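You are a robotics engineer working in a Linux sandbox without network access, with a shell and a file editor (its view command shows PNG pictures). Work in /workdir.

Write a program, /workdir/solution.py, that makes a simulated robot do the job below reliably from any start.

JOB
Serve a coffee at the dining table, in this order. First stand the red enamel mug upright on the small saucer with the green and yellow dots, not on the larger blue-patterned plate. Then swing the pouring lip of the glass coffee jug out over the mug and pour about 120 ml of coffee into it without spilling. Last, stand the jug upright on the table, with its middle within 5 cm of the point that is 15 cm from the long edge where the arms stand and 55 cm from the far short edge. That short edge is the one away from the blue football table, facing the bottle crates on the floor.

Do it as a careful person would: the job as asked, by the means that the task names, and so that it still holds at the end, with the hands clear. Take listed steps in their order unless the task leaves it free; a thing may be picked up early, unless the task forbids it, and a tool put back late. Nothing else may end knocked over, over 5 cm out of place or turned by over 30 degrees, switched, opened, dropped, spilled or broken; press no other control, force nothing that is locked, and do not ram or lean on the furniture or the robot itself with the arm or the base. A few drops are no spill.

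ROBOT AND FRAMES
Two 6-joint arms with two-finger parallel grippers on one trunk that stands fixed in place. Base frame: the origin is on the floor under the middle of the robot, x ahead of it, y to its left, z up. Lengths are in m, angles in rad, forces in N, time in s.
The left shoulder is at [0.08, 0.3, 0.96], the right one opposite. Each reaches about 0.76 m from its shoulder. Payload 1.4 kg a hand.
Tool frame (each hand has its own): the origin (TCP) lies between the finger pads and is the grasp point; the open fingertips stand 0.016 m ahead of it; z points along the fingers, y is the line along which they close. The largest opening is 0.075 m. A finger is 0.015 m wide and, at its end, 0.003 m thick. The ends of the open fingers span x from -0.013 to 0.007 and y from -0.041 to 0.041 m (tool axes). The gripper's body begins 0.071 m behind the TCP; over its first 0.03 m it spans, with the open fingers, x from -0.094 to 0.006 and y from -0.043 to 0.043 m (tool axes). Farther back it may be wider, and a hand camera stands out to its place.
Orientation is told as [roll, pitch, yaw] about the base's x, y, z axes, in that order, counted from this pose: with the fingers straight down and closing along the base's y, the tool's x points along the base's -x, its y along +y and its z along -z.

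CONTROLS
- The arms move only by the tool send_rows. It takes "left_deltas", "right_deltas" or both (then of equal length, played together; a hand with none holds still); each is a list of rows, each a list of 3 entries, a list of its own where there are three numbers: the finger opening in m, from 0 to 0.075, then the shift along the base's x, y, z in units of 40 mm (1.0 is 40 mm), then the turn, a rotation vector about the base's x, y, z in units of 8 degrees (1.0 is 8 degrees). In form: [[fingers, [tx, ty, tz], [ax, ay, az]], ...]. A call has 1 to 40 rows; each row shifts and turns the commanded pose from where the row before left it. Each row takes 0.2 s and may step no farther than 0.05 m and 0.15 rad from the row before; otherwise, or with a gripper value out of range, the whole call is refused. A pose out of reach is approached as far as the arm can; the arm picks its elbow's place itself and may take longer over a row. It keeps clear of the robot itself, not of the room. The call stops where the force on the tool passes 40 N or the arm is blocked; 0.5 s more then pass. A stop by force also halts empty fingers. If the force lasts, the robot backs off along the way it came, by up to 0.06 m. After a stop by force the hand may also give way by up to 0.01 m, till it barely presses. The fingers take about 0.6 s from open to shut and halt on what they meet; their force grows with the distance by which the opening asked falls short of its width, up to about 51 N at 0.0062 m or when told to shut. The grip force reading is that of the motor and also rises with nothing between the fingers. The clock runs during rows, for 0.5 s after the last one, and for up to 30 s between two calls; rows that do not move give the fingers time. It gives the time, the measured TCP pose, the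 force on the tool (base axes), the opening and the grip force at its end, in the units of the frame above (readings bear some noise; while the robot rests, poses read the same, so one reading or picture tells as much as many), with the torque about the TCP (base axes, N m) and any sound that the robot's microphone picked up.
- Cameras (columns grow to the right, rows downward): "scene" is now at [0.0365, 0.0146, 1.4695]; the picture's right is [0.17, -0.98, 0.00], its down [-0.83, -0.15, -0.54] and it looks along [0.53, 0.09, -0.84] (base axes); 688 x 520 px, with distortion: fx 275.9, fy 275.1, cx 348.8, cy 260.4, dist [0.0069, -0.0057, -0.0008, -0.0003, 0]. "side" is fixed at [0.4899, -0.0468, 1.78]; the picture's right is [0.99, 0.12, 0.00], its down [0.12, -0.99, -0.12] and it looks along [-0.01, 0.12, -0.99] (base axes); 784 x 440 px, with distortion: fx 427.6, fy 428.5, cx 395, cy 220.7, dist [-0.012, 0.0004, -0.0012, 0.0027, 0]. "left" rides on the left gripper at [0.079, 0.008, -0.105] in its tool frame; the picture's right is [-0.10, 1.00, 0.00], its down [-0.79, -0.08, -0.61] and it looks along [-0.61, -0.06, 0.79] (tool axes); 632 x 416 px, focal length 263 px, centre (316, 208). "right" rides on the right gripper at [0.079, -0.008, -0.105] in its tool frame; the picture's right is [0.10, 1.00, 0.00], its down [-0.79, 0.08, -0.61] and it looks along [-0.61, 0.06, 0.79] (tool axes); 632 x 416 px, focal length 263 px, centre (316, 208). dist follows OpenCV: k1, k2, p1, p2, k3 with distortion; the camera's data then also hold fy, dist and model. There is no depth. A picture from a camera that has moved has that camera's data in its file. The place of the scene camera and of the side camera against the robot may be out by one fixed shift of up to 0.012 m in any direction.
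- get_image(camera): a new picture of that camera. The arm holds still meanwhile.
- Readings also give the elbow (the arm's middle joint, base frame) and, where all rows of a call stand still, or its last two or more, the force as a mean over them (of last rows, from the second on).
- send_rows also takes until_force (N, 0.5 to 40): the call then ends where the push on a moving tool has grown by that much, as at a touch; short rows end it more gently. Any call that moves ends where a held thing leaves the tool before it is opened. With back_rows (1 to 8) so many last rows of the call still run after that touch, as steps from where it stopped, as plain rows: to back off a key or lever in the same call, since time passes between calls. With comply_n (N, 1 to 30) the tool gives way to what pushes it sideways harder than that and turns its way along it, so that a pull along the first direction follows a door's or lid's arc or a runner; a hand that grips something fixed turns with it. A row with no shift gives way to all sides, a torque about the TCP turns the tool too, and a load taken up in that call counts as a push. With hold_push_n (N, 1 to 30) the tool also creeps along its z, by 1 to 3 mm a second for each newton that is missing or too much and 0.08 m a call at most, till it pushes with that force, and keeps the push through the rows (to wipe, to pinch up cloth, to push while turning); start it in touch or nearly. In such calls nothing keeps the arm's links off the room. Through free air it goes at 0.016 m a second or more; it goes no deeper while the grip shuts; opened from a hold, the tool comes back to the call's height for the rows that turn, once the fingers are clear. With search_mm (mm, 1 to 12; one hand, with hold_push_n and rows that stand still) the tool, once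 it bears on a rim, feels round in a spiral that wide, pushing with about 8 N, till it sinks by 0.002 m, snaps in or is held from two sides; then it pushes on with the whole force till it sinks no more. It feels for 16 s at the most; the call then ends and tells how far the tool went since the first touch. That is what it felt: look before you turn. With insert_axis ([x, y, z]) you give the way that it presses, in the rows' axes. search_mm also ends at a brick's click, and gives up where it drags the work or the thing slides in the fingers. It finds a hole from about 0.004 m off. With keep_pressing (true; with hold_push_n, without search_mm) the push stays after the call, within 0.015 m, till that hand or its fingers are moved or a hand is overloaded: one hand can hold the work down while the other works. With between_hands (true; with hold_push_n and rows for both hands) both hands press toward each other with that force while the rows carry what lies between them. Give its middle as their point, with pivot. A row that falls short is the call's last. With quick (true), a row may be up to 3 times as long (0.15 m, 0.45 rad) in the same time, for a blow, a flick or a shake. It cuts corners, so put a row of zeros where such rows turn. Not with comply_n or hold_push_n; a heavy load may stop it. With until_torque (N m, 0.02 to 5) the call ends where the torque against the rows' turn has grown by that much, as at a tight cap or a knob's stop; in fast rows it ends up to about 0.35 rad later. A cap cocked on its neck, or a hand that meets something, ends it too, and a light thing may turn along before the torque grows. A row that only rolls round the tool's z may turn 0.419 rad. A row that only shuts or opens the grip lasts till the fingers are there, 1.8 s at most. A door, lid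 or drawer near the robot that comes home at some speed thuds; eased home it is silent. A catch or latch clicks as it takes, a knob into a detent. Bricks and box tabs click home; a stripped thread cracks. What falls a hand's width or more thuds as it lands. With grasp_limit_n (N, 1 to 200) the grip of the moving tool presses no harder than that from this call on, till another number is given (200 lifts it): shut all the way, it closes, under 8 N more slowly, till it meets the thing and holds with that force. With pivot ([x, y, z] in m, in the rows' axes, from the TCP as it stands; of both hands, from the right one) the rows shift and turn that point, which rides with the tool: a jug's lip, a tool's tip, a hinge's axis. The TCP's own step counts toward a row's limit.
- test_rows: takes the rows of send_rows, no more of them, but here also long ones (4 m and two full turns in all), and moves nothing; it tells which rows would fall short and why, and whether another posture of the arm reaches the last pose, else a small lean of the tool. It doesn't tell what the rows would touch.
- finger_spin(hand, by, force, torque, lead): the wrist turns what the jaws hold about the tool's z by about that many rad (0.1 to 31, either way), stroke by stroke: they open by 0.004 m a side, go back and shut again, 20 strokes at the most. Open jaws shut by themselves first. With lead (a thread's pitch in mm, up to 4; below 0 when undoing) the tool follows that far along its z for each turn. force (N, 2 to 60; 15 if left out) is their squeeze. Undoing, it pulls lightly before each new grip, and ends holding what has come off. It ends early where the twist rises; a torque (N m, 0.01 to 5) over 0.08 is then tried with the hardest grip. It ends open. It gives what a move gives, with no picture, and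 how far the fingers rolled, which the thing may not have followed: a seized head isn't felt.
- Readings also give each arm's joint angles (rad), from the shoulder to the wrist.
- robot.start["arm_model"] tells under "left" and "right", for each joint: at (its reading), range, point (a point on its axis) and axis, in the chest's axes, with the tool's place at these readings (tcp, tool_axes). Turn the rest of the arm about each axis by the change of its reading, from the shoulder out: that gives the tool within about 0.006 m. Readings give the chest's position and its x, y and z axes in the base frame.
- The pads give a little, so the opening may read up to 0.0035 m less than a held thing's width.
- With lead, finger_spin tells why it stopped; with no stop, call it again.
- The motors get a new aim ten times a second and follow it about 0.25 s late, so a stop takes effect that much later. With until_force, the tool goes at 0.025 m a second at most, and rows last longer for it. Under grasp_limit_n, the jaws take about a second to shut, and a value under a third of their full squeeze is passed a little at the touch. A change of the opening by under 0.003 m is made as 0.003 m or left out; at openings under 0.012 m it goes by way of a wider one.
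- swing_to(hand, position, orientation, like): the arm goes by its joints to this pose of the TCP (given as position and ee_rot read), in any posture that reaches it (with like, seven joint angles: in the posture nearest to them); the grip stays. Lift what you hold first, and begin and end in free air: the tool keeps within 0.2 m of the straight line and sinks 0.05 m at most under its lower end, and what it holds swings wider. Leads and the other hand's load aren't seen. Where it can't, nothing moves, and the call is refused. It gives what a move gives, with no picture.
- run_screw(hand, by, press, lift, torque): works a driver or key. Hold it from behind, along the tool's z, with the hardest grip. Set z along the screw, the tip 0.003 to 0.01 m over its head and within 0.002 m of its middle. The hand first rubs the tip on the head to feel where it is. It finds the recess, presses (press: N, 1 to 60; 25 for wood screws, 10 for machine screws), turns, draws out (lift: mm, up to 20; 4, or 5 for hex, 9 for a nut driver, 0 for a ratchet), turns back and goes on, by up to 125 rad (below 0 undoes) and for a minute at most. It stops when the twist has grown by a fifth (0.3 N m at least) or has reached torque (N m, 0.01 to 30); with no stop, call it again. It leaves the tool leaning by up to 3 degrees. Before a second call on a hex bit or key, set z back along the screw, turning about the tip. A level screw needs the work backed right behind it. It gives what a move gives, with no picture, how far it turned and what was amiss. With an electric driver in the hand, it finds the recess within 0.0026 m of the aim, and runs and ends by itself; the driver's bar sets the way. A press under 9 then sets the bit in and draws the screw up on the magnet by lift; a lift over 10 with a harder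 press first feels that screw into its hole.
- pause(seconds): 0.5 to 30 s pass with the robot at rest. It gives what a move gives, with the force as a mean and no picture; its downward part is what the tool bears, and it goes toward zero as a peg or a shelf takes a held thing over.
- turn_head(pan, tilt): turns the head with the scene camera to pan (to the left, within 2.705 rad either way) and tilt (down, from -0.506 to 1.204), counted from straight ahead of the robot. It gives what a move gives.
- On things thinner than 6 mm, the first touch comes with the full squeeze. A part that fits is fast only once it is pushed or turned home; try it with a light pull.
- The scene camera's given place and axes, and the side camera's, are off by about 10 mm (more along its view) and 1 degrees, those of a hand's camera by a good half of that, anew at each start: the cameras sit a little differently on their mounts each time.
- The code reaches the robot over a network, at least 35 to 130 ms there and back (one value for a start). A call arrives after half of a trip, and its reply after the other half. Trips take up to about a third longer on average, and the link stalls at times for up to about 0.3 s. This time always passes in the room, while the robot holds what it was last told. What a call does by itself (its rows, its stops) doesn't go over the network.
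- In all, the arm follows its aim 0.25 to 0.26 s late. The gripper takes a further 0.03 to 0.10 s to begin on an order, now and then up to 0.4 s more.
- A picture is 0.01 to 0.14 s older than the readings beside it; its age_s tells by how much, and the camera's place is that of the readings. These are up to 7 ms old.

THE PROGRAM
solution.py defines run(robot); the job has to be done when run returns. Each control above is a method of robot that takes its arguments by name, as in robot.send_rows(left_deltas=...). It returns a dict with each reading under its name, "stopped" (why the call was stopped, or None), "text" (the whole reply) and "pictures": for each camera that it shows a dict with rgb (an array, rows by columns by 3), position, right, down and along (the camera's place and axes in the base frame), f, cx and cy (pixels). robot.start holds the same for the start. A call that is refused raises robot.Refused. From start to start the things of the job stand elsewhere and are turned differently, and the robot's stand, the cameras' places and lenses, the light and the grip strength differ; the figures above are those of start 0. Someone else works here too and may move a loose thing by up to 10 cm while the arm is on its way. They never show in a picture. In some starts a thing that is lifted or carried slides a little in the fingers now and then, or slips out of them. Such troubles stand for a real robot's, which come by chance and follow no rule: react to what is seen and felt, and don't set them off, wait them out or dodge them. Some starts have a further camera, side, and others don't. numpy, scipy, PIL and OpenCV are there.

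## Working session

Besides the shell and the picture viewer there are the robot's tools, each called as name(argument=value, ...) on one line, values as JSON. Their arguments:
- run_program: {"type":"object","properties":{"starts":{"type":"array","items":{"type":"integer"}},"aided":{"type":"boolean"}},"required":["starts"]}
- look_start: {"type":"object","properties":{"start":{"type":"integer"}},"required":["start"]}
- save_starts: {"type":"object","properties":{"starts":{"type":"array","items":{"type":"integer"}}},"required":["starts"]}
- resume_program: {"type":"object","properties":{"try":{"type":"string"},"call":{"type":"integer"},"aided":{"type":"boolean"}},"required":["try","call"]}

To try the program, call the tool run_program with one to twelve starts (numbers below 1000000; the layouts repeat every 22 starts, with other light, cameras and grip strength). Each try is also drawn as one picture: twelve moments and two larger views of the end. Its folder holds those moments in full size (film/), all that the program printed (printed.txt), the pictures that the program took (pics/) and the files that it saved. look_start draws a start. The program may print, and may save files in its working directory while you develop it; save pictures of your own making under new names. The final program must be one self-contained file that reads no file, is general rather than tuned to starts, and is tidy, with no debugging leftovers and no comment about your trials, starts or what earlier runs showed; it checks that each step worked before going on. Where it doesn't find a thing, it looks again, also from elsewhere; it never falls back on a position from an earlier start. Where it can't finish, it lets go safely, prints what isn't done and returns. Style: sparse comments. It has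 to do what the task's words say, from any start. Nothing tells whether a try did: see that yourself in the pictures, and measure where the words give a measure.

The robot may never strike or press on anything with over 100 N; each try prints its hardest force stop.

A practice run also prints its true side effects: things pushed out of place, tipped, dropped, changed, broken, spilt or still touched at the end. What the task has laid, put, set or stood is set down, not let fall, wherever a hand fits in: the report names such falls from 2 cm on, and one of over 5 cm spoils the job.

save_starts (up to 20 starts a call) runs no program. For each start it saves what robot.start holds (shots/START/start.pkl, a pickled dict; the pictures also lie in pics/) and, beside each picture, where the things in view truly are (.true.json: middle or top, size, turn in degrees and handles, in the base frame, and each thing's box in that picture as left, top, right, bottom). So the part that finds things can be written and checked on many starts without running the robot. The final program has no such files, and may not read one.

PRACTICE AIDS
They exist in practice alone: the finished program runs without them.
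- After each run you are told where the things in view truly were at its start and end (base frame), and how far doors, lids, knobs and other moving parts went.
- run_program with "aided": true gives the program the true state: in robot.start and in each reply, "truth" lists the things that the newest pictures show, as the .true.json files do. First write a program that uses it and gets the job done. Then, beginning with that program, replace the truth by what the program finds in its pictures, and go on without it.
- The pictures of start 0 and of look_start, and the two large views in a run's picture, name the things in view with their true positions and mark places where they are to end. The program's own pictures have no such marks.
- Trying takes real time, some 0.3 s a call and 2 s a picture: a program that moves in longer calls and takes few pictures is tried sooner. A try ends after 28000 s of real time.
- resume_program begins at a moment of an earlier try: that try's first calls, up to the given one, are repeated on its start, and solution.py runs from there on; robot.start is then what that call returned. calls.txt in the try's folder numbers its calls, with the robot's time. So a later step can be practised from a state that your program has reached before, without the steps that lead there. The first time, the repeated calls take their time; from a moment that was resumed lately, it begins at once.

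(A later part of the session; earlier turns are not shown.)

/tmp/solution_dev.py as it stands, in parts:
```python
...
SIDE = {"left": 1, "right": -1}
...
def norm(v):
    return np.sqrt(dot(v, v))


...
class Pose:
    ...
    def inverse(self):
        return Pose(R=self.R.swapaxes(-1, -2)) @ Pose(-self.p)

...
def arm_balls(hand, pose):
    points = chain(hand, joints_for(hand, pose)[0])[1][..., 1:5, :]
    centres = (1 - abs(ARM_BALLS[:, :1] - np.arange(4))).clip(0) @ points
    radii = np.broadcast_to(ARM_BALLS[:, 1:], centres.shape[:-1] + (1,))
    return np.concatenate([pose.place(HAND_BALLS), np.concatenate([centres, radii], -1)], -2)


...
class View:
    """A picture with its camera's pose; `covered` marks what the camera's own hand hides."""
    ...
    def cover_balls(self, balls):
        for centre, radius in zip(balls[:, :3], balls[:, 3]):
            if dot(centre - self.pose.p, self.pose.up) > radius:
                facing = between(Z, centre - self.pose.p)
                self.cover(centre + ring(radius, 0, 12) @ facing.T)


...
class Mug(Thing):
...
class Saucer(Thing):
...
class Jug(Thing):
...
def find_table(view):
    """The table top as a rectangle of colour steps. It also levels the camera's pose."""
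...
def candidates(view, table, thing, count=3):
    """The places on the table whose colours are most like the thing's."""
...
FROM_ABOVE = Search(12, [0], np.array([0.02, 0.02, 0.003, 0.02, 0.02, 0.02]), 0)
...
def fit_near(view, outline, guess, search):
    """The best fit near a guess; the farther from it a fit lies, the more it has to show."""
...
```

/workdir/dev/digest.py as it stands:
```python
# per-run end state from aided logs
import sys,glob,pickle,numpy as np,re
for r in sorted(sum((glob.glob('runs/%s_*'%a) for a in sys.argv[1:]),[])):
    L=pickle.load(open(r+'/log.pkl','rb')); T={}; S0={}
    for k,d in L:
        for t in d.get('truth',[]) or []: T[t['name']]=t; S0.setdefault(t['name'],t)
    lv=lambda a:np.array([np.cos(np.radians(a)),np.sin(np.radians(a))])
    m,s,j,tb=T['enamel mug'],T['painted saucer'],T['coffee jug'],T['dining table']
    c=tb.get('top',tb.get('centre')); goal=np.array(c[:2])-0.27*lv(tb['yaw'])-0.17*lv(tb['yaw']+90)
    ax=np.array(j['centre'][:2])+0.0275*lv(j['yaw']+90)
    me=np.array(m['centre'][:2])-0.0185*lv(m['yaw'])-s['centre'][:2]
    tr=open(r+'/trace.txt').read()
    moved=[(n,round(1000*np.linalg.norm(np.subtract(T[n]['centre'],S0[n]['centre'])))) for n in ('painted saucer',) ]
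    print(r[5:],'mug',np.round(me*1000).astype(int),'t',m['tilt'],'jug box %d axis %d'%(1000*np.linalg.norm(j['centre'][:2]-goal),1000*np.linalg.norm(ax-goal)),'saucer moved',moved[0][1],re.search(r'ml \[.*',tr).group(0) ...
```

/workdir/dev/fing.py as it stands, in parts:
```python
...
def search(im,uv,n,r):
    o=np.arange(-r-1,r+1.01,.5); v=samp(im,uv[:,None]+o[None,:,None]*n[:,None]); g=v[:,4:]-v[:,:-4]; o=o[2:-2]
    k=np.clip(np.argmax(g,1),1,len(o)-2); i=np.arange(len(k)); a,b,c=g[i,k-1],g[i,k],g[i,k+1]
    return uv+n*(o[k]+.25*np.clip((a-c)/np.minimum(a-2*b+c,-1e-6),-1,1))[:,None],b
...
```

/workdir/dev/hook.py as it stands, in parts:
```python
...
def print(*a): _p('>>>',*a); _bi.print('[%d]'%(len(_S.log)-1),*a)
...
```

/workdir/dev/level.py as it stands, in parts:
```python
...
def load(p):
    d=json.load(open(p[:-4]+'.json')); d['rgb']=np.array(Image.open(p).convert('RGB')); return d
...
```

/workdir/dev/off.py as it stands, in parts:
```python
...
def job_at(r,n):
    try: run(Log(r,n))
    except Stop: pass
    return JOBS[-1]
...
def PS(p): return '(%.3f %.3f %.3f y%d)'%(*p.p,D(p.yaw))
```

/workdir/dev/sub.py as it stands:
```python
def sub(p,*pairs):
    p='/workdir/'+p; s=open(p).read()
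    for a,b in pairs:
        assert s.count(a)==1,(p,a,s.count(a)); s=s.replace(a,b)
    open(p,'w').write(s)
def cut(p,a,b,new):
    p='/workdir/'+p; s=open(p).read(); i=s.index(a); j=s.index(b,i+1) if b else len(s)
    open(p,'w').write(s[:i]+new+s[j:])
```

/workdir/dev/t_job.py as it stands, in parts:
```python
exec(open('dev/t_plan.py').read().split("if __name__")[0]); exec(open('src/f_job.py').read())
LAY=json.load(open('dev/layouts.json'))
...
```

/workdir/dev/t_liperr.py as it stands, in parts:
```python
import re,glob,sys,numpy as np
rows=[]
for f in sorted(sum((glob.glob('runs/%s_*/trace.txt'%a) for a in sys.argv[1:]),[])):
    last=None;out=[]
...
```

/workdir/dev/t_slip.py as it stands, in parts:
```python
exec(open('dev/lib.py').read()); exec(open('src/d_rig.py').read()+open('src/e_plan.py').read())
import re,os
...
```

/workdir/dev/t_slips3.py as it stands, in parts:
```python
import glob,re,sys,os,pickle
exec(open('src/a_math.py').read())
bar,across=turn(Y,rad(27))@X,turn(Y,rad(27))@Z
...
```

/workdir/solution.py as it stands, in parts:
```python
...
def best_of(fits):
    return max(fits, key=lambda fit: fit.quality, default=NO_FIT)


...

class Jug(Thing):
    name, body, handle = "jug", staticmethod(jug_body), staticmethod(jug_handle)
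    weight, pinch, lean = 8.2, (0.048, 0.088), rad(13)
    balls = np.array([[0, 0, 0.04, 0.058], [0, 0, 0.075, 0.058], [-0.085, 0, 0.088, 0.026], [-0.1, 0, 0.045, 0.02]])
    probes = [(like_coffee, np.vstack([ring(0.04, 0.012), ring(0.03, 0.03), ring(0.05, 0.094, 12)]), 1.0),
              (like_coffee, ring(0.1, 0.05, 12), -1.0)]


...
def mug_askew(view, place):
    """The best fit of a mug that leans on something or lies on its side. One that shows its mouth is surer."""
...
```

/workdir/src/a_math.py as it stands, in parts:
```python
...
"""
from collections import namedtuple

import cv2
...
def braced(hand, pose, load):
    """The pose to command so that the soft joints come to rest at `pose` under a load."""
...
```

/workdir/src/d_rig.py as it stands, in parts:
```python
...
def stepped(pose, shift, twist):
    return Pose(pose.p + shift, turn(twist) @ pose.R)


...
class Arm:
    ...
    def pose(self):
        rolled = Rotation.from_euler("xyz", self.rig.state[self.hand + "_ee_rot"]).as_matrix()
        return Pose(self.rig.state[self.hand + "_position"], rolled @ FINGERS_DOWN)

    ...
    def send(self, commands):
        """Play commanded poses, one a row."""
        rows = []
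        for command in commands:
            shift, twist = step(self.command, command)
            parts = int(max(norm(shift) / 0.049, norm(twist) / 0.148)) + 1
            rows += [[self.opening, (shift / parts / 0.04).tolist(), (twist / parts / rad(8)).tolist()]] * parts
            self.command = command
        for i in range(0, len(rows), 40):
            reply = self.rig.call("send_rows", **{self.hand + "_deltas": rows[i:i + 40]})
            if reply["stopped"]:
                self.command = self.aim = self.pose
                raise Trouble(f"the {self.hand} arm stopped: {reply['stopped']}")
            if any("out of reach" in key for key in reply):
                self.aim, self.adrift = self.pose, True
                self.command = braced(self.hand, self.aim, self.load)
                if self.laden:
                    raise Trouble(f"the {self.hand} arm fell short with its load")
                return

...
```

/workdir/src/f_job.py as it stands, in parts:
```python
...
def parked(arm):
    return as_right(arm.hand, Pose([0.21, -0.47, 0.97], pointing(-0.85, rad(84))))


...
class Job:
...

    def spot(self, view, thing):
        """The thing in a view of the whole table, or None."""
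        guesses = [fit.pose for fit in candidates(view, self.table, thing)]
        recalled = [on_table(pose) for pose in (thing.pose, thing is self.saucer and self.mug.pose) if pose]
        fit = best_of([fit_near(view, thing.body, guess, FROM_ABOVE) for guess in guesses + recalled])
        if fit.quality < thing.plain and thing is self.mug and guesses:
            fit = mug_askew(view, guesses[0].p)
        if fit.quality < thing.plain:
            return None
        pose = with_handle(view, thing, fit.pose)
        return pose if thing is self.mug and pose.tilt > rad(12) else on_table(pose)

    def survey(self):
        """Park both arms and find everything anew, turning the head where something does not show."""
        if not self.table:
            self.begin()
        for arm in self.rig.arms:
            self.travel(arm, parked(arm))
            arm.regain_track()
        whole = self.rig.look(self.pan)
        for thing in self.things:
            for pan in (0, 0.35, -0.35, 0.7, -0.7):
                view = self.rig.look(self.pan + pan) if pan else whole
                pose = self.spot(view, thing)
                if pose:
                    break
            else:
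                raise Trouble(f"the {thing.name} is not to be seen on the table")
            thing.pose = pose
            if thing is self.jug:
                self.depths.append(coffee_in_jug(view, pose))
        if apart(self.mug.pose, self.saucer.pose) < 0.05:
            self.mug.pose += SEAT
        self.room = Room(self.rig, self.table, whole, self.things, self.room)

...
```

View /workdir/v/a.png

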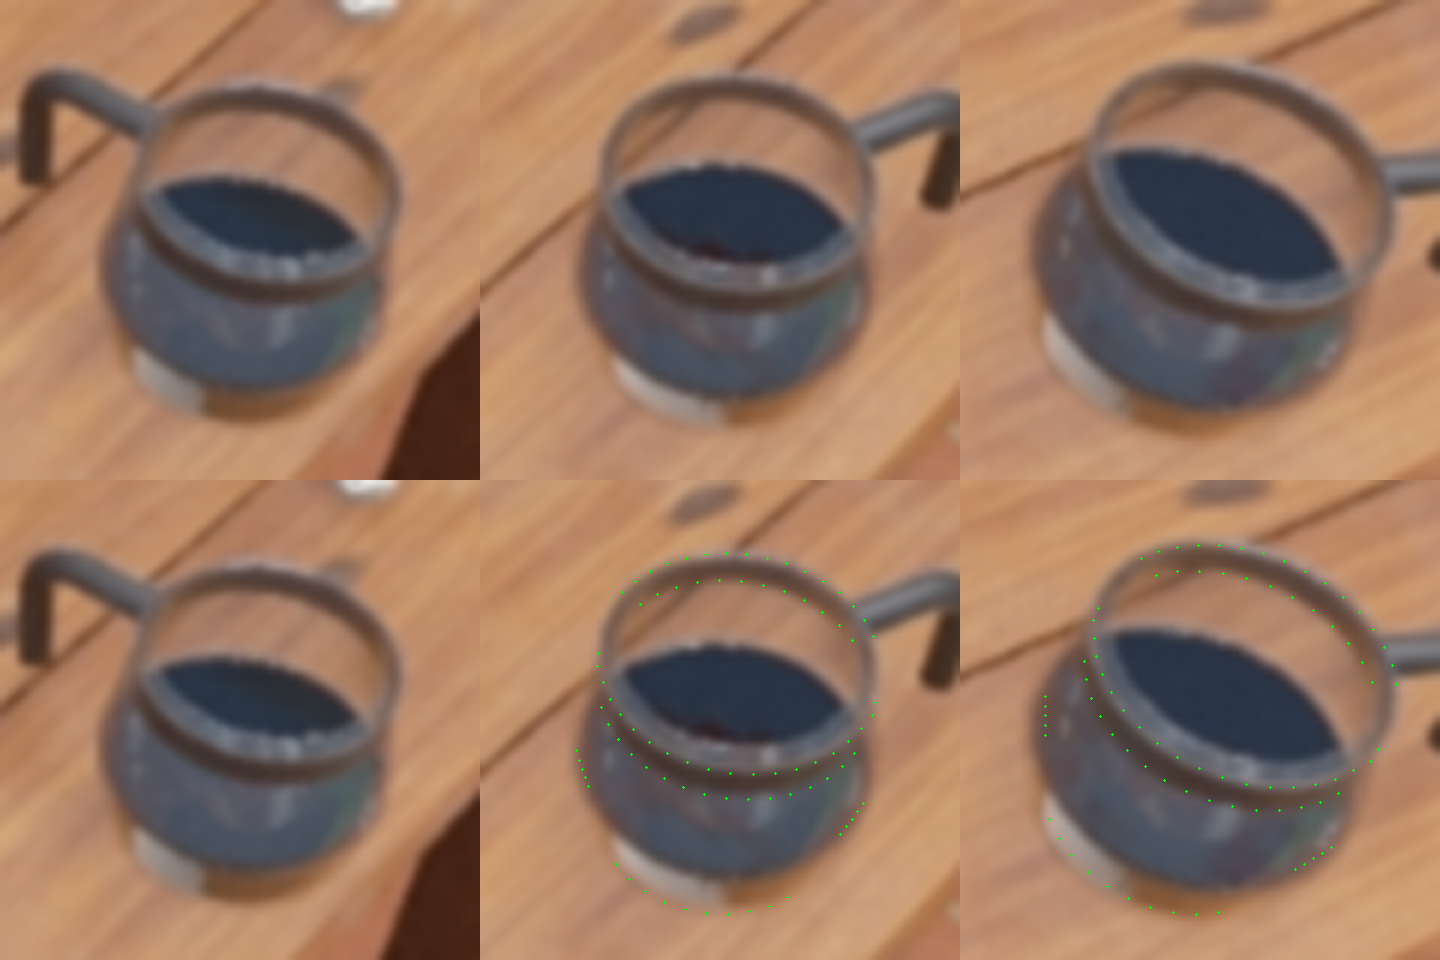

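```bash
cd /workdir && cat > dev/t_spot.py <<'EOF'
import glob,pickle,os,sys
os.environ['OMP_NUM_THREADS']='1'
exec(''.join(open(f).read() for f in sorted(glob.glob('src/[a-f]_*.py'))))
cv2.setNumThreads(1)
runs=sorted(glob.glob('runs/06[4-9]_start*')+glob.glob('runs/07[0-6]_start*')+glob.glob('runs/096_*'))[int(sys.argv[1])::2]
out=[]
for r in runs:
    if not os.path.exists(r+'/log.pkl'): continue
    L=pickle.load(open(r+'/log.pkl','rb'))
    if not isinstance(L[0],tuple) or 'left_position' not in L[0][1]: continue
    table=None; T={}; n=0
    for i,(k,d) in enumerate(L):
        for t in d.get('truth',[]) or []: T[t['name']]=t
        if k!='pic' or d['args']['camera']!='scene': continue
        pic=d['pictures']['scene'] if 'pictures' in d else d
        v=View(pic); stated=v.pose
        if table is None:
            f=find_table(v); table=f.pose; mount=stated.inverse@v.pose; continue
        n+=1
        if n>7: break
        v.pose=v.pose@mount
        for h in SIDE: v.cover_balls(arm_balls(h,parked(type('A',(),dict(hand=h))))+[0,0,0,0.015])
        for th,name in((Mug(),'enamel mug'),(Saucer(),'painted saucer'),(Jug(),'coffee jug')):
            c=candidates(v,table,th); fs=[fit_near(v,th.body,x.pose,FROM_ABOVE) for x in c]
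            near=[f.pose is not None and norm(f.pose.p[:2]-T[name]['centre'][:2])<0.075 for f in fs]
            out.append((th.name,r[5:],i,max([f.quality for f,x in zip(fs,near) if x],default=0),max([f.quality for f,x in zip(fs,near) if not x],default=0),T[name]['tilt']))
pickle.dump(out,open('/tmp/spot%s.pkl'%sys.argv[1],'wb'))
EOF
(timeout 560 python dev/t_spot.py 0 & timeout 560 python dev/t_spot.py 1; wait) 2>&1 | tail -5; python - <<'EOF'
import pickle,numpy as np
o=pickle.load(open('/tmp/spot0.pkl','rb'))+pickle.load(open('/tmp/spot1.pkl','rb'))
for n in('mug','saucer','jug'):
    a=[x for x in o if x[0]==n and x[5]<8]
    print(n,len(a),'true',np.percentile([x[3] for x in a],[0,.5,1,2,5,10,50]).round(2),'false',np.percentile([x[4] for x in a],[50,90,99,100]).round(2))
    print('  low',[(x[1],x[2],round(float(x[3]),2),round(float(x[4]),2)) for x in sorted(a,key=lambda x:x[3])[:14]])
    print('  high false',[(x[1],x[2],round(float(x[3]),2),round(float(x[4]),2)) for x in sorted(a,key=lambda x:-x[4])[:5]])
EOF
```

```text
mug 671 true [0.21 0.42 0.46 0.47 0.52 0.55 0.69] false [0.18 0.25 0.4  0.43]
  low [('064_start55', 94, 0.21, 0.0), ('076_start160', 92, 0.35, 0.19), ('076_start160', 90, 0.38, 0.14), ('076_start160', 94, 0.41, 0.22), ('069_start88', 138, 0.43, 0.22), ('075_start149', 109, 0.44, 0.12), ('069_start90', 84, 0.46, 0.22), ('074_start143', 94, 0.46, 0.0), ('065_start66', 42, 0.46, 0.0), ('096_start88', 76, 0.46, 0.28), ('075_start149', 107, 0.46, 0.13), ('065_start66', 76, 0.47, 0.0), ('069_start90', 89, 0.47, 0.24), ('075_start154', 77, 0.47, 0.19)]
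  high false [('073_start123', 51, 0.74, 0.43), ('073_start123', 70, 0.74, 0.43), ('073_start123', 106, 0.67, 0.43), ('069_start91', 38, 0.71, 0.42), ('069_start91', 99, 0.69, 0.42)]
saucer 672 true [0. 0. 0. 0. 0. 0. 0.] false [0.16 0.21 0.25 0.26]
  low [('064_start54', 47, 0.0, 0.13), ('064_start54', 68, 0.0, 0.13), ('064_start54', 101, 0.0, 0.14), ('064_start56', 47, 0.0, 0.16), ('064_start56', 66, 0.0, 0.17), ('064_start56', 101, 0.0, 0.18), ('064_start56', 121, 0.0, 0.16), ('064_start58', 50, 0.0, 0.14), ('064_start58', 69, 0.0, 0.14), ('064_start58', 103, 0.0, 0.14), ('064_start60', 42, 0.0, 0.15), ('064_start60', 63, 0.0, 0.15), ('064_start60', 83, 0.0, 0.15), ('064_start60', 104, 0.0, 0.14)]
  high false [('071_start112', 122, 0.0, 0.26), ('071_start112', 84, 0.0, 0.26), ('071_start112', 46, 0.0, 0.26), ('071_start112', 102, 0.0, 0.25), ('071_start112', 66, 0.0, 0.25)]
jug 659 true [0.35 0.44 0.45 0.5  0.54 0.57 0.66] false [0.1  0.17 0.31 0.39]
  low [('096_start55', 67, 0.35, 0.08), ('096_start55', 63, 0.43, 0.07), ('072_start116', 47, 0.43, 0.05), ('076_start163', 61, 0.43, 0.14), ('064_start57', 13, 0.45, 0.07), ('064_start57', 47, 0.45, 0.08), ('072_start116', 13, 0.45, 0.05), ('096_start55', 61, 0.46, 0.12), ('064_start57', 15, 0.46, 0.12), ('096_start55', 65, 0.47, 0.31), ('071_start101', 15, 0.47, 0.0), ('096_start55', 69, 0.48, 0.33), ('072_start116', 67, 0.49, 0.05), ('064_start55', 59, 0.5, 0.17)]
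  high false [('096_start86', 101, 0.58, 0.39), ('065_start65', 98, 0.63, 0.33), ('067_start81', 129, 0.72, 0.33), ('096_start55', 69, 0.48, 0.33), ('075_start151', 128, 0.69, 0.32)]
```

```bash
cd /workdir && head -26 src/a_math.py && python - <<'EOF'
exec(open('dev/sub.py').read())
import glob
th=[f for f in glob.glob('src/[a-f]_*.py') if 'class Jug' in open(f).read()][0]
sub(th,("""    weight, pinch, lean = 8.2, (0.048, 0.088), rad(13)
""","""    weight, pinch, lean, plain = 8.2, (0.048, 0.088), rad(13), 0.42
"""))
sub('src/a_math.py',("from collections import namedtuple\n","import re\nfrom collections import namedtuple\n"))
sub('src/d_rig.py',
("""        rows = []
        for command in commands:""","""        rows, halfway = [], []
        for command in commands:"""),
("""            self.command = command
        for i in""","""            halfway += [stepped(self.command, k * shift, k * twist) for k in (np.arange(parts) + 0.5) / parts]
            self.command = command
        for i in"""),
("""            if any("out of reach" in key for key in reply):
                self.aim, self.adrift = self.pose, True
                self.command = braced(self.hand, self.aim, self.load)
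""","""            short = "".join(str(text) for key, text in reply.items() if "out of reach" in key)
            if short:
                last_row = i + int(re.search(r"\\d+", short).group())
                self.command, self.aim, self.adrift = halfway[last_row - 1], self.pose, True
"""))
sub('src/f_job.py',
("def spot(self, view, thing):","def spot(self, view, thing, lenience):"),
("""            fit = mug_askew(view, guesses[0].p)
        if fit.quality < thing.plain:
""","""            fit = best_of([fit, mug_askew(view, guesses[0].p)])
        if fit.quality < thing.plain - lenience:
"""),
("""            for pan in (0, 0.35, -0.35, 0.7, -0.7):
""","""            for pan, lenience in ((0, 0), (0.35, 0), (-0.35, 0), (0.7, 0), (-0.7, 0), (0, 0.1)):
"""),
("pose = self.spot(view, thing)","pose = self.spot(view, thing, lenience)"))
EOF
./mk dev/hook.py; grep -n "def send" -A26 solution.py; grep -h -o "'right hand out of[^']*'\|out of reach[^]]*" runs/0*/printed.txt | sort | uniq -c | sort -rn | head; python - <<'EOF'
import glob,pickle,collections,re
c=collections.Counter()
for f in glob.glob('/workdir/runs/0[5-9]*/log.pkl'):
    L=pickle.load(open(f,'rb'))
    for e in L:
        if not isinstance(e,tuple) or e[0]!='send_rows': continue
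        for k,v in e[1].items():
            if 'reach' in k:
                n=len([x for a,x in e[1]['args'].items() if 'deltas' in a][0])
                c[(re.sub('left|right','H',k),type(v).__name__,re.sub(r'\d+','N',str(v))[:14],1<=int(re.search(r'\d+',str(v)).group())<=n)]+=1
print(c)
EOF
```

```text
"""Serve a coffee: mug onto the saucer, 120 ml into the mug, jug to its place.

The arms' readings are degrees off, so every grasp is steered by outlines of the things,
fitted in the hand cameras. The amount is read from the coffee's level in the mug.
"""
from collections import namedtuple

import cv2
import numpy as np
from numpy import cos, pi, radians as rad, sin
from scipy.ndimage import binary_opening, distance_transform_edt, map_coordinates
from scipy.spatial.transform import Rotation

X, Y, Z = np.eye(3)
SIDE = {"left": 1, "right": -1}
OPEN = 0.075


class Trouble(Exception):
    """A step that cannot be finished."""


class Slip(Trouble):
    """A load has moved in the fingers, which says nothing against the arm's pose."""


812:    def send(self, commands):
813-        """Play commanded poses, one a row."""
814-        rows, halfway = [], []
815-        for command in commands:
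816-            shift, twist = step(self.command, command)
817-            parts = int(max(norm(shift) / 0.049, norm(twist) / 0.148)) + 1
818-            rows += [[self.opening, (shift / parts / 0.04).tolist(), (twist / parts / rad(8)).tolist()]] * parts
819-            halfway += [stepped(self.command, k * shift, k * twist) for k in (np.arange(parts) + 0.5) / parts]
820-            self.command = command
821-        for i in range(0, len(rows), 40):
822-            reply = self.rig.call("send_rows", **{self.hand + "_deltas": rows[i:i + 40]})
823-            if reply["stopped"]:
824-                self.command = self.aim = self.pose
825-                raise Trouble(f"the {self.hand} arm stopped: {reply['stopped']}")
826-            short = "".join(str(text) for key, text in reply.items() if "out of reach" in key)
827-            if short:
828-                last_row = i + int(re.search(r"\d+", short).group())
829-                self.command, self.aim, self.adrift = halfway[last_row - 1], self.pose, True
830-                if self.laden:
831-                    raise Trouble(f"the {self.hand} arm fell short with its load")
832-                return
833-
834-    def regain_track(self):
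835-        """A move that falls short leaves the command in doubt; at rest in free air, the measured pose tells it."""
836-        if self.adrift:
837-            self.command = self.aim = self.pose
838-            self.adrift = False
      3 out of reach, approached as far as the arm can
      2 out of reach, approached as far as the arm can', 'row 1 (row 1: the arm would meet the other arm; short by 0.009 m and 0.0 rad)')
      2 out of reach, approached as far as the arm can', 'row 1 (row 1: the arm would meet the other arm; short by 0.004 m and 0.0 rad)')
      2 out of reach, approached as far as the arm can', "row 1 (row 1: the arm can't take that pose from this posture; short by 0.008 m and 0.0 rad)")
      1 out of reach, approached as far as the arm can', 'row 6 (row 6: joint 4 at its end (1 is at the shoulder); short by 0.006 m and 0.0 rad)')
      1 out of reach, approached as far as the arm can', 'row 28 (row 28: the arm is stretched; short by 0.013 m and 0.017 rad)')
      1 out of reach, approached as far as the arm can', 'row 2 (row 2: the arm would meet the other arm; short by 0.012 m and 0.0 rad)')
      1 out of reach, approached as far as the arm can', 'row 2 (row 2: the arm would meet the other arm; short by 0.003 m and 0.0 rad)')
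      1 out of reach, approached as far as the arm can', 'row 2 (row 2: the arm is stretched; short by 0.009 m and 0.0 rad)')
      1 out of reach, approached as far as the arm can', 'row 2 (row 2: the arm is stretched; short by 0.008 m and 0.017 rad)')
Counter({('H hand out of reach, approached as far as the arm can', 'str', 'row N (row N: ', True): 49})
```

```bash
cd /workdir && python - <<'EOF'
exec(open('dev/off.py').read())
j=job_at('runs/096_start55',61); print(PS(j.jug.pose), j.setbacks)
EOF
```

```text
(0.517 -0.109 0.760 y117) 0
```

run_program(starts=[55,181,182,183,184,185,186,187,188,189,190,191], aided=true)

```text
start 55: the program ran to its end; ended at 198 s after 100 calls; force stops 0; side effects: none; picture: runs/097_start55/film.png
truly, at the start (base frame, m): enamel mug middle [0.478, 0.275, 0.799], turned -18.0 degrees; painted saucer middle [0.426, 0.092, 0.772], turned -125.0 degrees; coffee jug middle [0.622, -0.169, 0.812], turned 140.0 degrees; dining table top [0.742, 0.177, 0.76], turned 45.0 degrees; green chilli sauce bottle middle [0.558, 0.361, 0.837], turned -45.0 degrees; citronella candle middle [0.424, 0.495, 0.802], turned 45.0 degrees; blue-rimmed glass middle [0.18, 0.491, 0.818], turned 55.0 degrees; palm basket middle [0.721, 0.199, 0.796], turned 45.0 degrees; tostada middle [0.721, 0.198, 0.783], turned -135.0 degrees; tostada middle [0.72, 0.198, 0.779], turned 45.0 degrees; tostada middle [0.72, 0.199, 0.771], turned -99.0 degrees; painted plate middle [0.622, 0.651, 0.772], turned 120.0 degrees; four-six domino middle [0.812, -0.284, 0.765], turned -169.0 degrees; blue-rimmed glass middle [0.428, 0.739, 0.818], turned -136.0 degrees
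truly, at the end (base frame, m): enamel mug middle [0.437, 0.098, 0.807], turned 39.0 degrees; painted saucer middle [0.426, 0.092, 0.772], turned -125.0 degrees; coffee jug middle [0.685, -0.16, 0.812], turned -9.0 degrees; dining table top [0.742, 0.177, 0.76], turned 45.0 degrees; blue-rimmed glass middle [0.18, 0.491, 0.818], turned 55.0 degrees; citronella candle middle [0.424, 0.495, 0.802], turned 45.0 degrees; blue-rimmed glass middle [0.428, 0.739, 0.818], turned -136.0 degrees; green chilli sauce bottle middle [0.558, 0.361, 0.837], turned -45.0 degrees
[100] END cpu 31 ml [0, 65] 118

start 181: the program ran to its end; ended at 183 s after 99 calls; force stops 0; side effects: none; picture: runs/097_start181/film.png
truly, at the start (base frame, m): enamel mug middle [0.539, 0.303, 0.799], turned -49.0 degrees; painted saucer middle [0.556, 0.112, 0.772], turned -117.0 degrees; coffee jug middle [0.627, -0.161, 0.812], turned 55.0 degrees; dining table top [0.9, -0.05, 0.76], turned 0.0 degrees; four-six domino middle [0.623, -0.425, 0.765], turned 146.0 degrees; blank-one domino middle [0.628, -0.506, 0.765], turned -111.0 degrees; six-six domino middle [0.702, -0.414, 0.765], turned -169.0 degrees; one-three domino middle [0.71, -0.498, 0.765], turned 95.0 degrees; green chilli sauce bottle middle [0.777, 0.28, 0.837], turned -90.0 degrees; one-two domino middle [0.636, -0.586, 0.765], turned 72.0 degrees; blank-two domino middle [0.785, -0.418, 0.765], turned 143.0 degrees; blue-rimmed glass middle [0.725, 0.57, 0.818], turned 10.0 degrees; two-five domino middle [0.713, -0.583, 0.765], turned 116.0 degrees; two-six domino middle [0.625, -0.668, 0.765], turned 58.0 degrees
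truly, at the end (base frame, m): enamel mug middle [0.569, 0.104, 0.807], turned -7.0 degrees; painted saucer middle [0.556, 0.112, 0.772], turned -117.0 degrees; coffee jug middle [0.632, -0.237, 0.812], turned 26.0 degrees; dining table top [0.9, -0.05, 0.76], turned 0.0 degrees
[99] END cpu 32 ml [0, 87] 123

start 182: the program ran to its end; ended at 232 s after 116 calls; force stops 0; side effects: none; picture: runs/097_start182/film.png
truly, at the start (base frame, m): enamel mug middle [0.62, 0.31, 0.799], turned 22.0 degrees; painted saucer middle [0.525, 0.087, 0.772], turned 150.0 degrees; coffee jug middle [0.556, -0.18, 0.812], turned 146.0 degrees; dining table top [0.85, -0.1, 0.76], turned 0.0 degrees; four-six domino middle [0.573, -0.475, 0.765], turned 146.0 degrees; six-six domino middle [0.652, -0.464, 0.765], turned -169.0 degrees; blank-one domino middle [0.578, -0.556, 0.765], turned -111.0 degrees; blue-rimmed glass middle [0.675, 0.52, 0.818], turned 10.0 degrees; one-three domino middle [0.66, -0.548, 0.765], turned 95.0 degrees; blank-two domino middle [0.735, -0.468, 0.765], turned 143.0 degrees; one-two domino middle [0.586, -0.636, 0.765], turned 72.0 degrees; three-four domino middle [0.736, -0.55, 0.765], turned 100.0 degrees; two-five domino middle [0.663, -0.633, 0.765], turned 116.0 degrees
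truly, at the end (base frame, m): enamel mug middle [0.536, 0.078, 0.807], turned 10.0 degrees; painted saucer middle [0.525, 0.087, 0.772], turned 150.0 degrees; coffee jug middle [0.585, -0.279, 0.812], turned 22.0 degrees; dining table top [0.85, -0.1, 0.76], turned 0.0 degrees; four-six domino middle [0.573, -0.475, 0.765], turned 146.0 degrees; blank-one domino middle [0.578, -0.556, 0.765], turned -111.0 degrees
[116] END cpu 38 ml [0, 65] 121

start 183: the program ran to its end; ended at 187 s after 93 calls; force stops 0; side effects: none; picture: runs/097_start183/film.png
truly, at the start (base frame, m): enamel mug middle [0.528, 0.284, 0.799], turned -92.0 degrees; painted saucer middle [0.553, 0.043, 0.772], turned -14.0 degrees; coffee jug middle [0.616, -0.261, 0.812], turned -128.0 degrees; dining table top [0.9, -0.15, 0.76], turned 0.0 degrees; four-six domino middle [0.623, -0.525, 0.765], turned 146.0 degrees; blue-rimmed glass middle [0.725, 0.47, 0.818], turned 10.0 degrees; six-six domino middle [0.702, -0.514, 0.765], turned -169.0 degrees; blank-one domino middle [0.628, -0.606, 0.765], turned -111.0 degrees; green chilli sauce bottle middle [0.781, 0.18, 0.837], turned -90.0 degrees; one-three domino middle [0.71, -0.598, 0.765], turned 95.0 degrees
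truly, at the end (base frame, m): enamel mug middle [0.531, 0.032, 0.807], turned -173.0 degrees; painted saucer middle [0.553, 0.043, 0.772], turned -14.0 degrees; coffee jug middle [0.609, -0.34, 0.812], turned 17.0 degrees; dining table top [0.9, -0.15, 0.76], turned 0.0 degrees
[93] END cpu 29 ml [0, 69] 120

start 184: the program ran to its end; ended at 187 s after 100 calls; force stops 0; side effects: none; picture: runs/097_start184/film.png
truly, at the start (base frame, m): enamel mug middle [0.587, 0.212, 0.799], turned -11.0 degrees; painted saucer middle [0.563, -0.061, 0.772], turned -148.0 degrees; coffee jug middle [0.612, -0.357, 0.812], turned -116.0 degrees; dining table top [0.9, -0.15, 0.76], turned 0.0 degrees; four-six domino middle [0.623, -0.525, 0.765], turned 146.0 degrees; blue-rimmed glass middle [0.725, 0.47, 0.818], turned 10.0 degrees; six-six domino middle [0.702, -0.514, 0.765], turned -169.0 degrees; blank-one domino middle [0.628, -0.606, 0.765], turned -111.0 degrees; one-three domino middle [0.71, -0.598, 0.765], turned 95.0 degrees
truly, at the end (base frame, m): enamel mug middle [0.572, -0.071, 0.807], turned -17.0 degrees; painted saucer middle [0.563, -0.061, 0.772], turned -148.0 degrees; coffee jug middle [0.603, -0.327, 0.812], turned -72.0 degrees; dining table top [0.9, -0.15, 0.76], turned 0.0 degrees
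[100] END cpu 31 ml [0, 74] 120

start 185: the program ran to its end; ended at 246 s after 127 calls; force stops 0; side effects: none; picture: runs/097_start185/film.png
truly, at the start (base frame, m): enamel mug middle [0.576, 0.41, 0.799], turned 51.0 degrees; painted saucer middle [0.564, 0.112, 0.772], turned 138.0 degrees; coffee jug middle [0.668, -0.151, 0.812], turned 46.0 degrees; dining table top [0.9, 0.05, 0.76], turned 0.0 degrees; four-six domino middle [0.623, -0.325, 0.765], turned 146.0 degrees; blank-one domino middle [0.628, -0.406, 0.765], turned -111.0 degrees; one-two domino middle [0.636, -0.486, 0.765], turned 72.0 degrees; six-six domino middle [0.702, -0.314, 0.765], turned -169.0 degrees; one-three domino middle [0.71, -0.398, 0.765], turned 95.0 degrees; two-six domino middle [0.625, -0.568, 0.765], turned 58.0 degrees; blank-two domino middle [0.785, -0.318, 0.765], turned 143.0 degrees; three-four domino middle [0.786, -0.4, 0.765], turned 100.0 degrees; two-two domino middle [0.716, -0.577, 0.765], turned -17.0 degrees
truly, at the end (base frame, m): enamel mug middle [0.574, 0.111, 0.807], turned 20.0 degrees; painted saucer middle [0.564, 0.112, 0.772], turned 138.0 degrees; coffee jug middle [0.624, -0.121, 0.812], turned 41.0 degrees; dining table top [0.9, 0.05, 0.76], turned 0.0 degrees
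[127] END cpu 38 ml [0, 77] 122

start 186: the program ran to its end; ended at 196 s after 99 calls; force stops 0; side effects: none; picture: runs/097_start186/film.png
truly, at the start (base frame, m): enamel mug middle [0.643, 0.286, 0.799], turned -29.0 degrees; painted saucer middle [0.544, 0.082, 0.772], turned 98.0 degrees; coffee jug middle [0.593, -0.212, 0.812], turned 74.0 degrees; dining table top [0.9, -0.15, 0.76], turned 0.0 degrees; four-six domino middle [0.623, -0.525, 0.765], turned 146.0 degrees; blue-rimmed glass middle [0.725, 0.47, 0.818], turned 10.0 degrees; blank-one domino middle [0.628, -0.606, 0.765], turned -111.0 degrees
truly, at the end (base frame, m): enamel mug middle [0.551, 0.069, 0.807], turned -11.0 degrees; painted saucer middle [0.544, 0.082, 0.772], turned 98.0 degrees; coffee jug middle [0.627, -0.335, 0.812], turned 22.0 degrees
[99] END cpu 33 ml [0, 40] 113

start 187: the program ran to its end; ended at 196 s after 99 calls; force stops 0; side effects: none; picture: runs/097_start187/film.png
truly, at the start (base frame, m): enamel mug middle [0.478, 0.275, 0.799], turned -18.0 degrees; painted saucer middle [0.426, 0.092, 0.772], turned -125.0 degrees; coffee jug middle [0.622, -0.169, 0.812], turned 140.0 degrees; dining table top [0.742, 0.177, 0.76], turned 45.0 degrees; green chilli sauce bottle middle [0.558, 0.361, 0.837], turned -45.0 degrees; citronella candle middle [0.424, 0.495, 0.802], turned 45.0 degrees; blue-rimmed glass middle [0.18, 0.491, 0.818], turned 55.0 degrees; palm basket middle [0.721, 0.199, 0.796], turned 45.0 degrees; tostada middle [0.721, 0.198, 0.783], turned -135.0 degrees; tostada middle [0.72, 0.198, 0.779], turned 45.0 degrees; tostada middle [0.721, 0.199, 0.775], turned 81.0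 degrees; tostada middle [0.72, 0.199, 0.771], turned -99.0 degrees; tostada middle [0.721, 0.199, 0.767], turned -171.0 degrees; four-six domino middle [0.812, -0.284, 0.765], turned -169.0 degrees; painted plate middle [0.622, 0.651, 0.772], turned 120.0 degrees; blue-rimmed glass middle [0.428, 0.739, 0.818], turned -136.0 degrees
truly, at the end (base frame, m): enamel mug middle [0.435, 0.098, 0.807], turned 35.0 degrees; painted saucer middle [0.426, 0.092, 0.772], turned -125.0 degrees; coffee jug middle [0.674, -0.15, 0.812], turned -9.0 degrees; dining table top [0.742, 0.177, 0.76], turned 45.0 degrees; blue-rimmed glass middle [0.18, 0.491, 0.818], turned 55.0 degrees; citronella candle middle [0.424, 0.495, 0.802], turned 45.0 degrees; blue-rimmed glass middle [0.428, 0.739, 0.818], turned -136.0 degrees; green chilli sauce bottle middle [0.558, 0.361, 0.837], turned -45.0 degrees
[99] END cpu 34 ml [0, 64] 113

start 188: the program ran to its end; ended at 260 s after 138 calls; force stops 0; side effects: none; picture: runs/097_start188/film.png
truly, at the start (base frame, m): enamel mug middle [0.588, 0.334, 0.799], turned -110.0 degrees; painted saucer middle [0.555, 0.06, 0.772], turned -23.0 degrees; coffee jug middle [0.689, -0.202, 0.812], turned -91.0 degrees; dining table top [0.85, -0.15, 0.76], turned 0.0 degrees; four-six domino middle [0.573, -0.525, 0.765], turned 146.0 degrees; six-six domino middle [0.652, -0.514, 0.765], turned -169.0 degrees; blue-rimmed glass middle [0.675, 0.47, 0.818], turned 10.0 degrees; blank-one domino middle [0.578, -0.606, 0.765], turned -111.0 degrees; one-three domino middle [0.66, -0.598, 0.765], turned 95.0 degrees; blank-two domino middle [0.735, -0.518, 0.765], turned 143.0 degrees; one-two domino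 middle [0.586, -0.686, 0.765], turned 72.0 degrees
truly, at the end (base frame, m): enamel mug middle [0.533, 0.053, 0.807], turned -166.0 degrees; painted saucer middle [0.555, 0.06, 0.772], turned -23.0 degrees; coffee jug middle [0.587, -0.327, 0.812], turned 19.0 degrees; dining table top [0.85, -0.15, 0.76], turned 0.0 degrees; four-six domino middle [0.573, -0.525, 0.765], turned 146.0 degrees; blank-one domino middle [0.578, -0.606, 0.765], turned -111.0 degrees
[19] the mug is not where it was expected
[138] END cpu 47 ml [8, 74] 121

start 189: the program ran to its end; ended at 195 s after 98 calls; force stops 0; side effects: none; picture: runs/097_start189/film.png
truly, at the start (base frame, m): enamel mug middle [0.509, 0.337, 0.799], turned 127.0 degrees; painted saucer middle [0.53, -0.01, 0.772], turned -85.0 degrees; coffee jug middle [0.525, -0.331, 0.812], turned 30.0 degrees; dining table top [0.85, -0.2, 0.76], turned 0.0 degrees; four-six domino middle [0.573, -0.575, 0.765], turned 146.0 degrees; blue-rimmed glass middle [0.675, 0.42, 0.818], turned 10.0 degrees; six-six domino middle [0.652, -0.564, 0.765], turned -169.0 degrees; blank-one domino middle [0.578, -0.656, 0.765], turned -111.0 degrees; blank-two domino middle [0.735, -0.568, 0.765], turned 143.0 degrees; one-three domino middle [0.66, -0.648, 0.765], turned 95.0 degrees
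truly, at the end (base frame, m): enamel mug middle [0.511, -0.016, 0.807], turned 176.0 degrees; painted saucer middle [0.53, -0.01, 0.772], turned -85.0 degrees; coffee jug middle [0.586, -0.371, 0.812], turned 9.0 degrees; dining table top [0.85, -0.2, 0.76], turned 0.0 degrees; four-six domino middle [0.573, -0.575, 0.765], turned 146.0 degrees
[98] END cpu 33 ml [0, 76] 126

start 190: the program ran to its end; ended at 216 s after 113 calls; force stops 0; side effects: none; picture: runs/097_start190/film.png
truly, at the start (base frame, m): enamel mug middle [0.662, 0.3, 0.799], turned -28.0 degrees; painted saucer middle [0.54, 0.077, 0.772], turned -91.0 degrees; coffee jug middle [0.672, -0.138, 0.812], turned -86.0 degrees; dining table top [0.9, 0.05, 0.76], turned 0.0 degrees; four-six domino middle [0.623, -0.325, 0.765], turned 146.0 degrees; blank-one domino middle [0.628, -0.406, 0.765], turned -111.0 degrees; one-two domino middle [0.636, -0.486, 0.765], turned 72.0 degrees; six-six domino middle [0.702, -0.314, 0.765], turned -169.0 degrees; one-three domino middle [0.71, -0.398, 0.765], turned 95.0 degrees; two-six domino middle [0.625, -0.568, 0.765], turned 58.0 degrees; two-five domino middle [0.713, -0.483, 0.765], turned 116.0 degrees; blank-two domino middle [0.785, -0.318, 0.765], turned 143.0 degrees; three-four domino middle [0.786, -0.4, 0.765], turned 100.0 degrees; two-two domino middle [0.716, -0.577, 0.765], turned -17.0 degrees; blank-three domino middle [0.785, -0.477, 0.765], turned 155.0 degrees
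truly, at the end (base frame, m): enamel mug middle [0.552, 0.065, 0.807], turned -9.0 degrees; painted saucer middle [0.54, 0.077, 0.772], turned -91.0 degrees; coffee jug middle [0.649, -0.123, 0.812], turned 32.0 degrees; dining table top [0.9, 0.05, 0.76], turned 0.0 degrees
[113] END cpu 36 ml [0, 76] 117

start 191: the program ran to its end; ended at 189 s after 101 calls; force stops 0; side effects: none; picture: runs/097_start191/film.png
truly, at the start (base frame, m): enamel mug middle [0.561, 0.198, 0.799], turned 27.0 degrees; painted saucer middle [0.552, 0.021, 0.772], turned -105.0 degrees; coffee jug middle [0.617, -0.304, 0.812], turned -105.0 degrees; dining table top [0.9, -0.15, 0.76], turned 0.0 degrees; four-six domino middle [0.623, -0.525, 0.765], turned 146.0 degrees; blue-rimmed glass middle [0.725, 0.47, 0.818], turned 10.0 degrees; six-six domino middle [0.702, -0.514, 0.765], turned -169.0 degrees; blank-one domino middle [0.628, -0.606, 0.765], turned -111.0 degrees; green chilli sauce bottle middle [0.784, 0.18, 0.837], turned -90.0 degrees; one-three domino middle [0.71, -0.598, 0.765], turned 95.0 degrees
truly, at the end (base frame, m): enamel mug middle [0.567, 0.019, 0.807], turned 14.0 degrees; painted saucer middle [0.552, 0.021, 0.772], turned -105.0 degrees; coffee jug middle [0.628, -0.327, 0.812], turned 21.0 degrees
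[101] END cpu 32 ml [0, 77] 120
```

```bash
cd /workdir && cp -r src old/src11 && sed -i "s/m,s,j,tb=T\['enamel mug'\],T\['painted saucer'\],T\['coffee jug'\],T\['dining table'\]/m,s,j,tb=T['enamel mug'],T['painted saucer'],T['coffee jug'],T.get('dining table')\n    if tb is None: print(r,'no table'); continue/" dev/digest.py && python dev/digest.py 097; grep -h "REGAIN\|!!" runs/097*/trace.txt | cut -c1-160
```

```text
097_start181 mug [-5 -6] t 0 jug box 17 axis 12 saucer moved 0 ml [0, 87] 123
097_start182 mug [ -7 -12] t 0 jug box 10 axis 17 saucer moved 0 ml [0, 65] 121
097_start183 mug [-4 -9] t 0 jug box 29 axis 29 saucer moved 0 ml [0, 69] 120
097_start184 mug [-9 -5] t 0 jug box 27 axis 1 saucer moved 0 ml [0, 74] 120
097_start185 mug [-7 -7] t 0 jug box 6 axis 31 saucer moved 0 ml [0, 77] 122
097_start186 mug [-11  -9] t 0 jug box 15 axis 16 saucer moved 0 ml [0, 40] 113
097_start187 mug [-6 -5] t 0 jug box 16 axis 13 saucer moved 0 ml [0, 64] 113
097_start188 mug [-4 -3] t 0 jug box 9 axis 19 saucer moved 0 ml [8, 74] 121
097_start189 mug [-1 -7] t 0 jug box 6 axis 26 saucer moved 0 ml [0, 76] 126
097_start190 mug [-6 -9] t 0 jug box 19 axis 20 saucer moved 0 ml [0, 76] 117
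097_start191 mug [-3 -6] t 0 jug box 7 axis 22 saucer moved 0 ml [0, 77] 120
097_start55 mug [-3 -6] t 0 jug box 29 axis 18 saucer moved 0 ml [0, 65] 118
```

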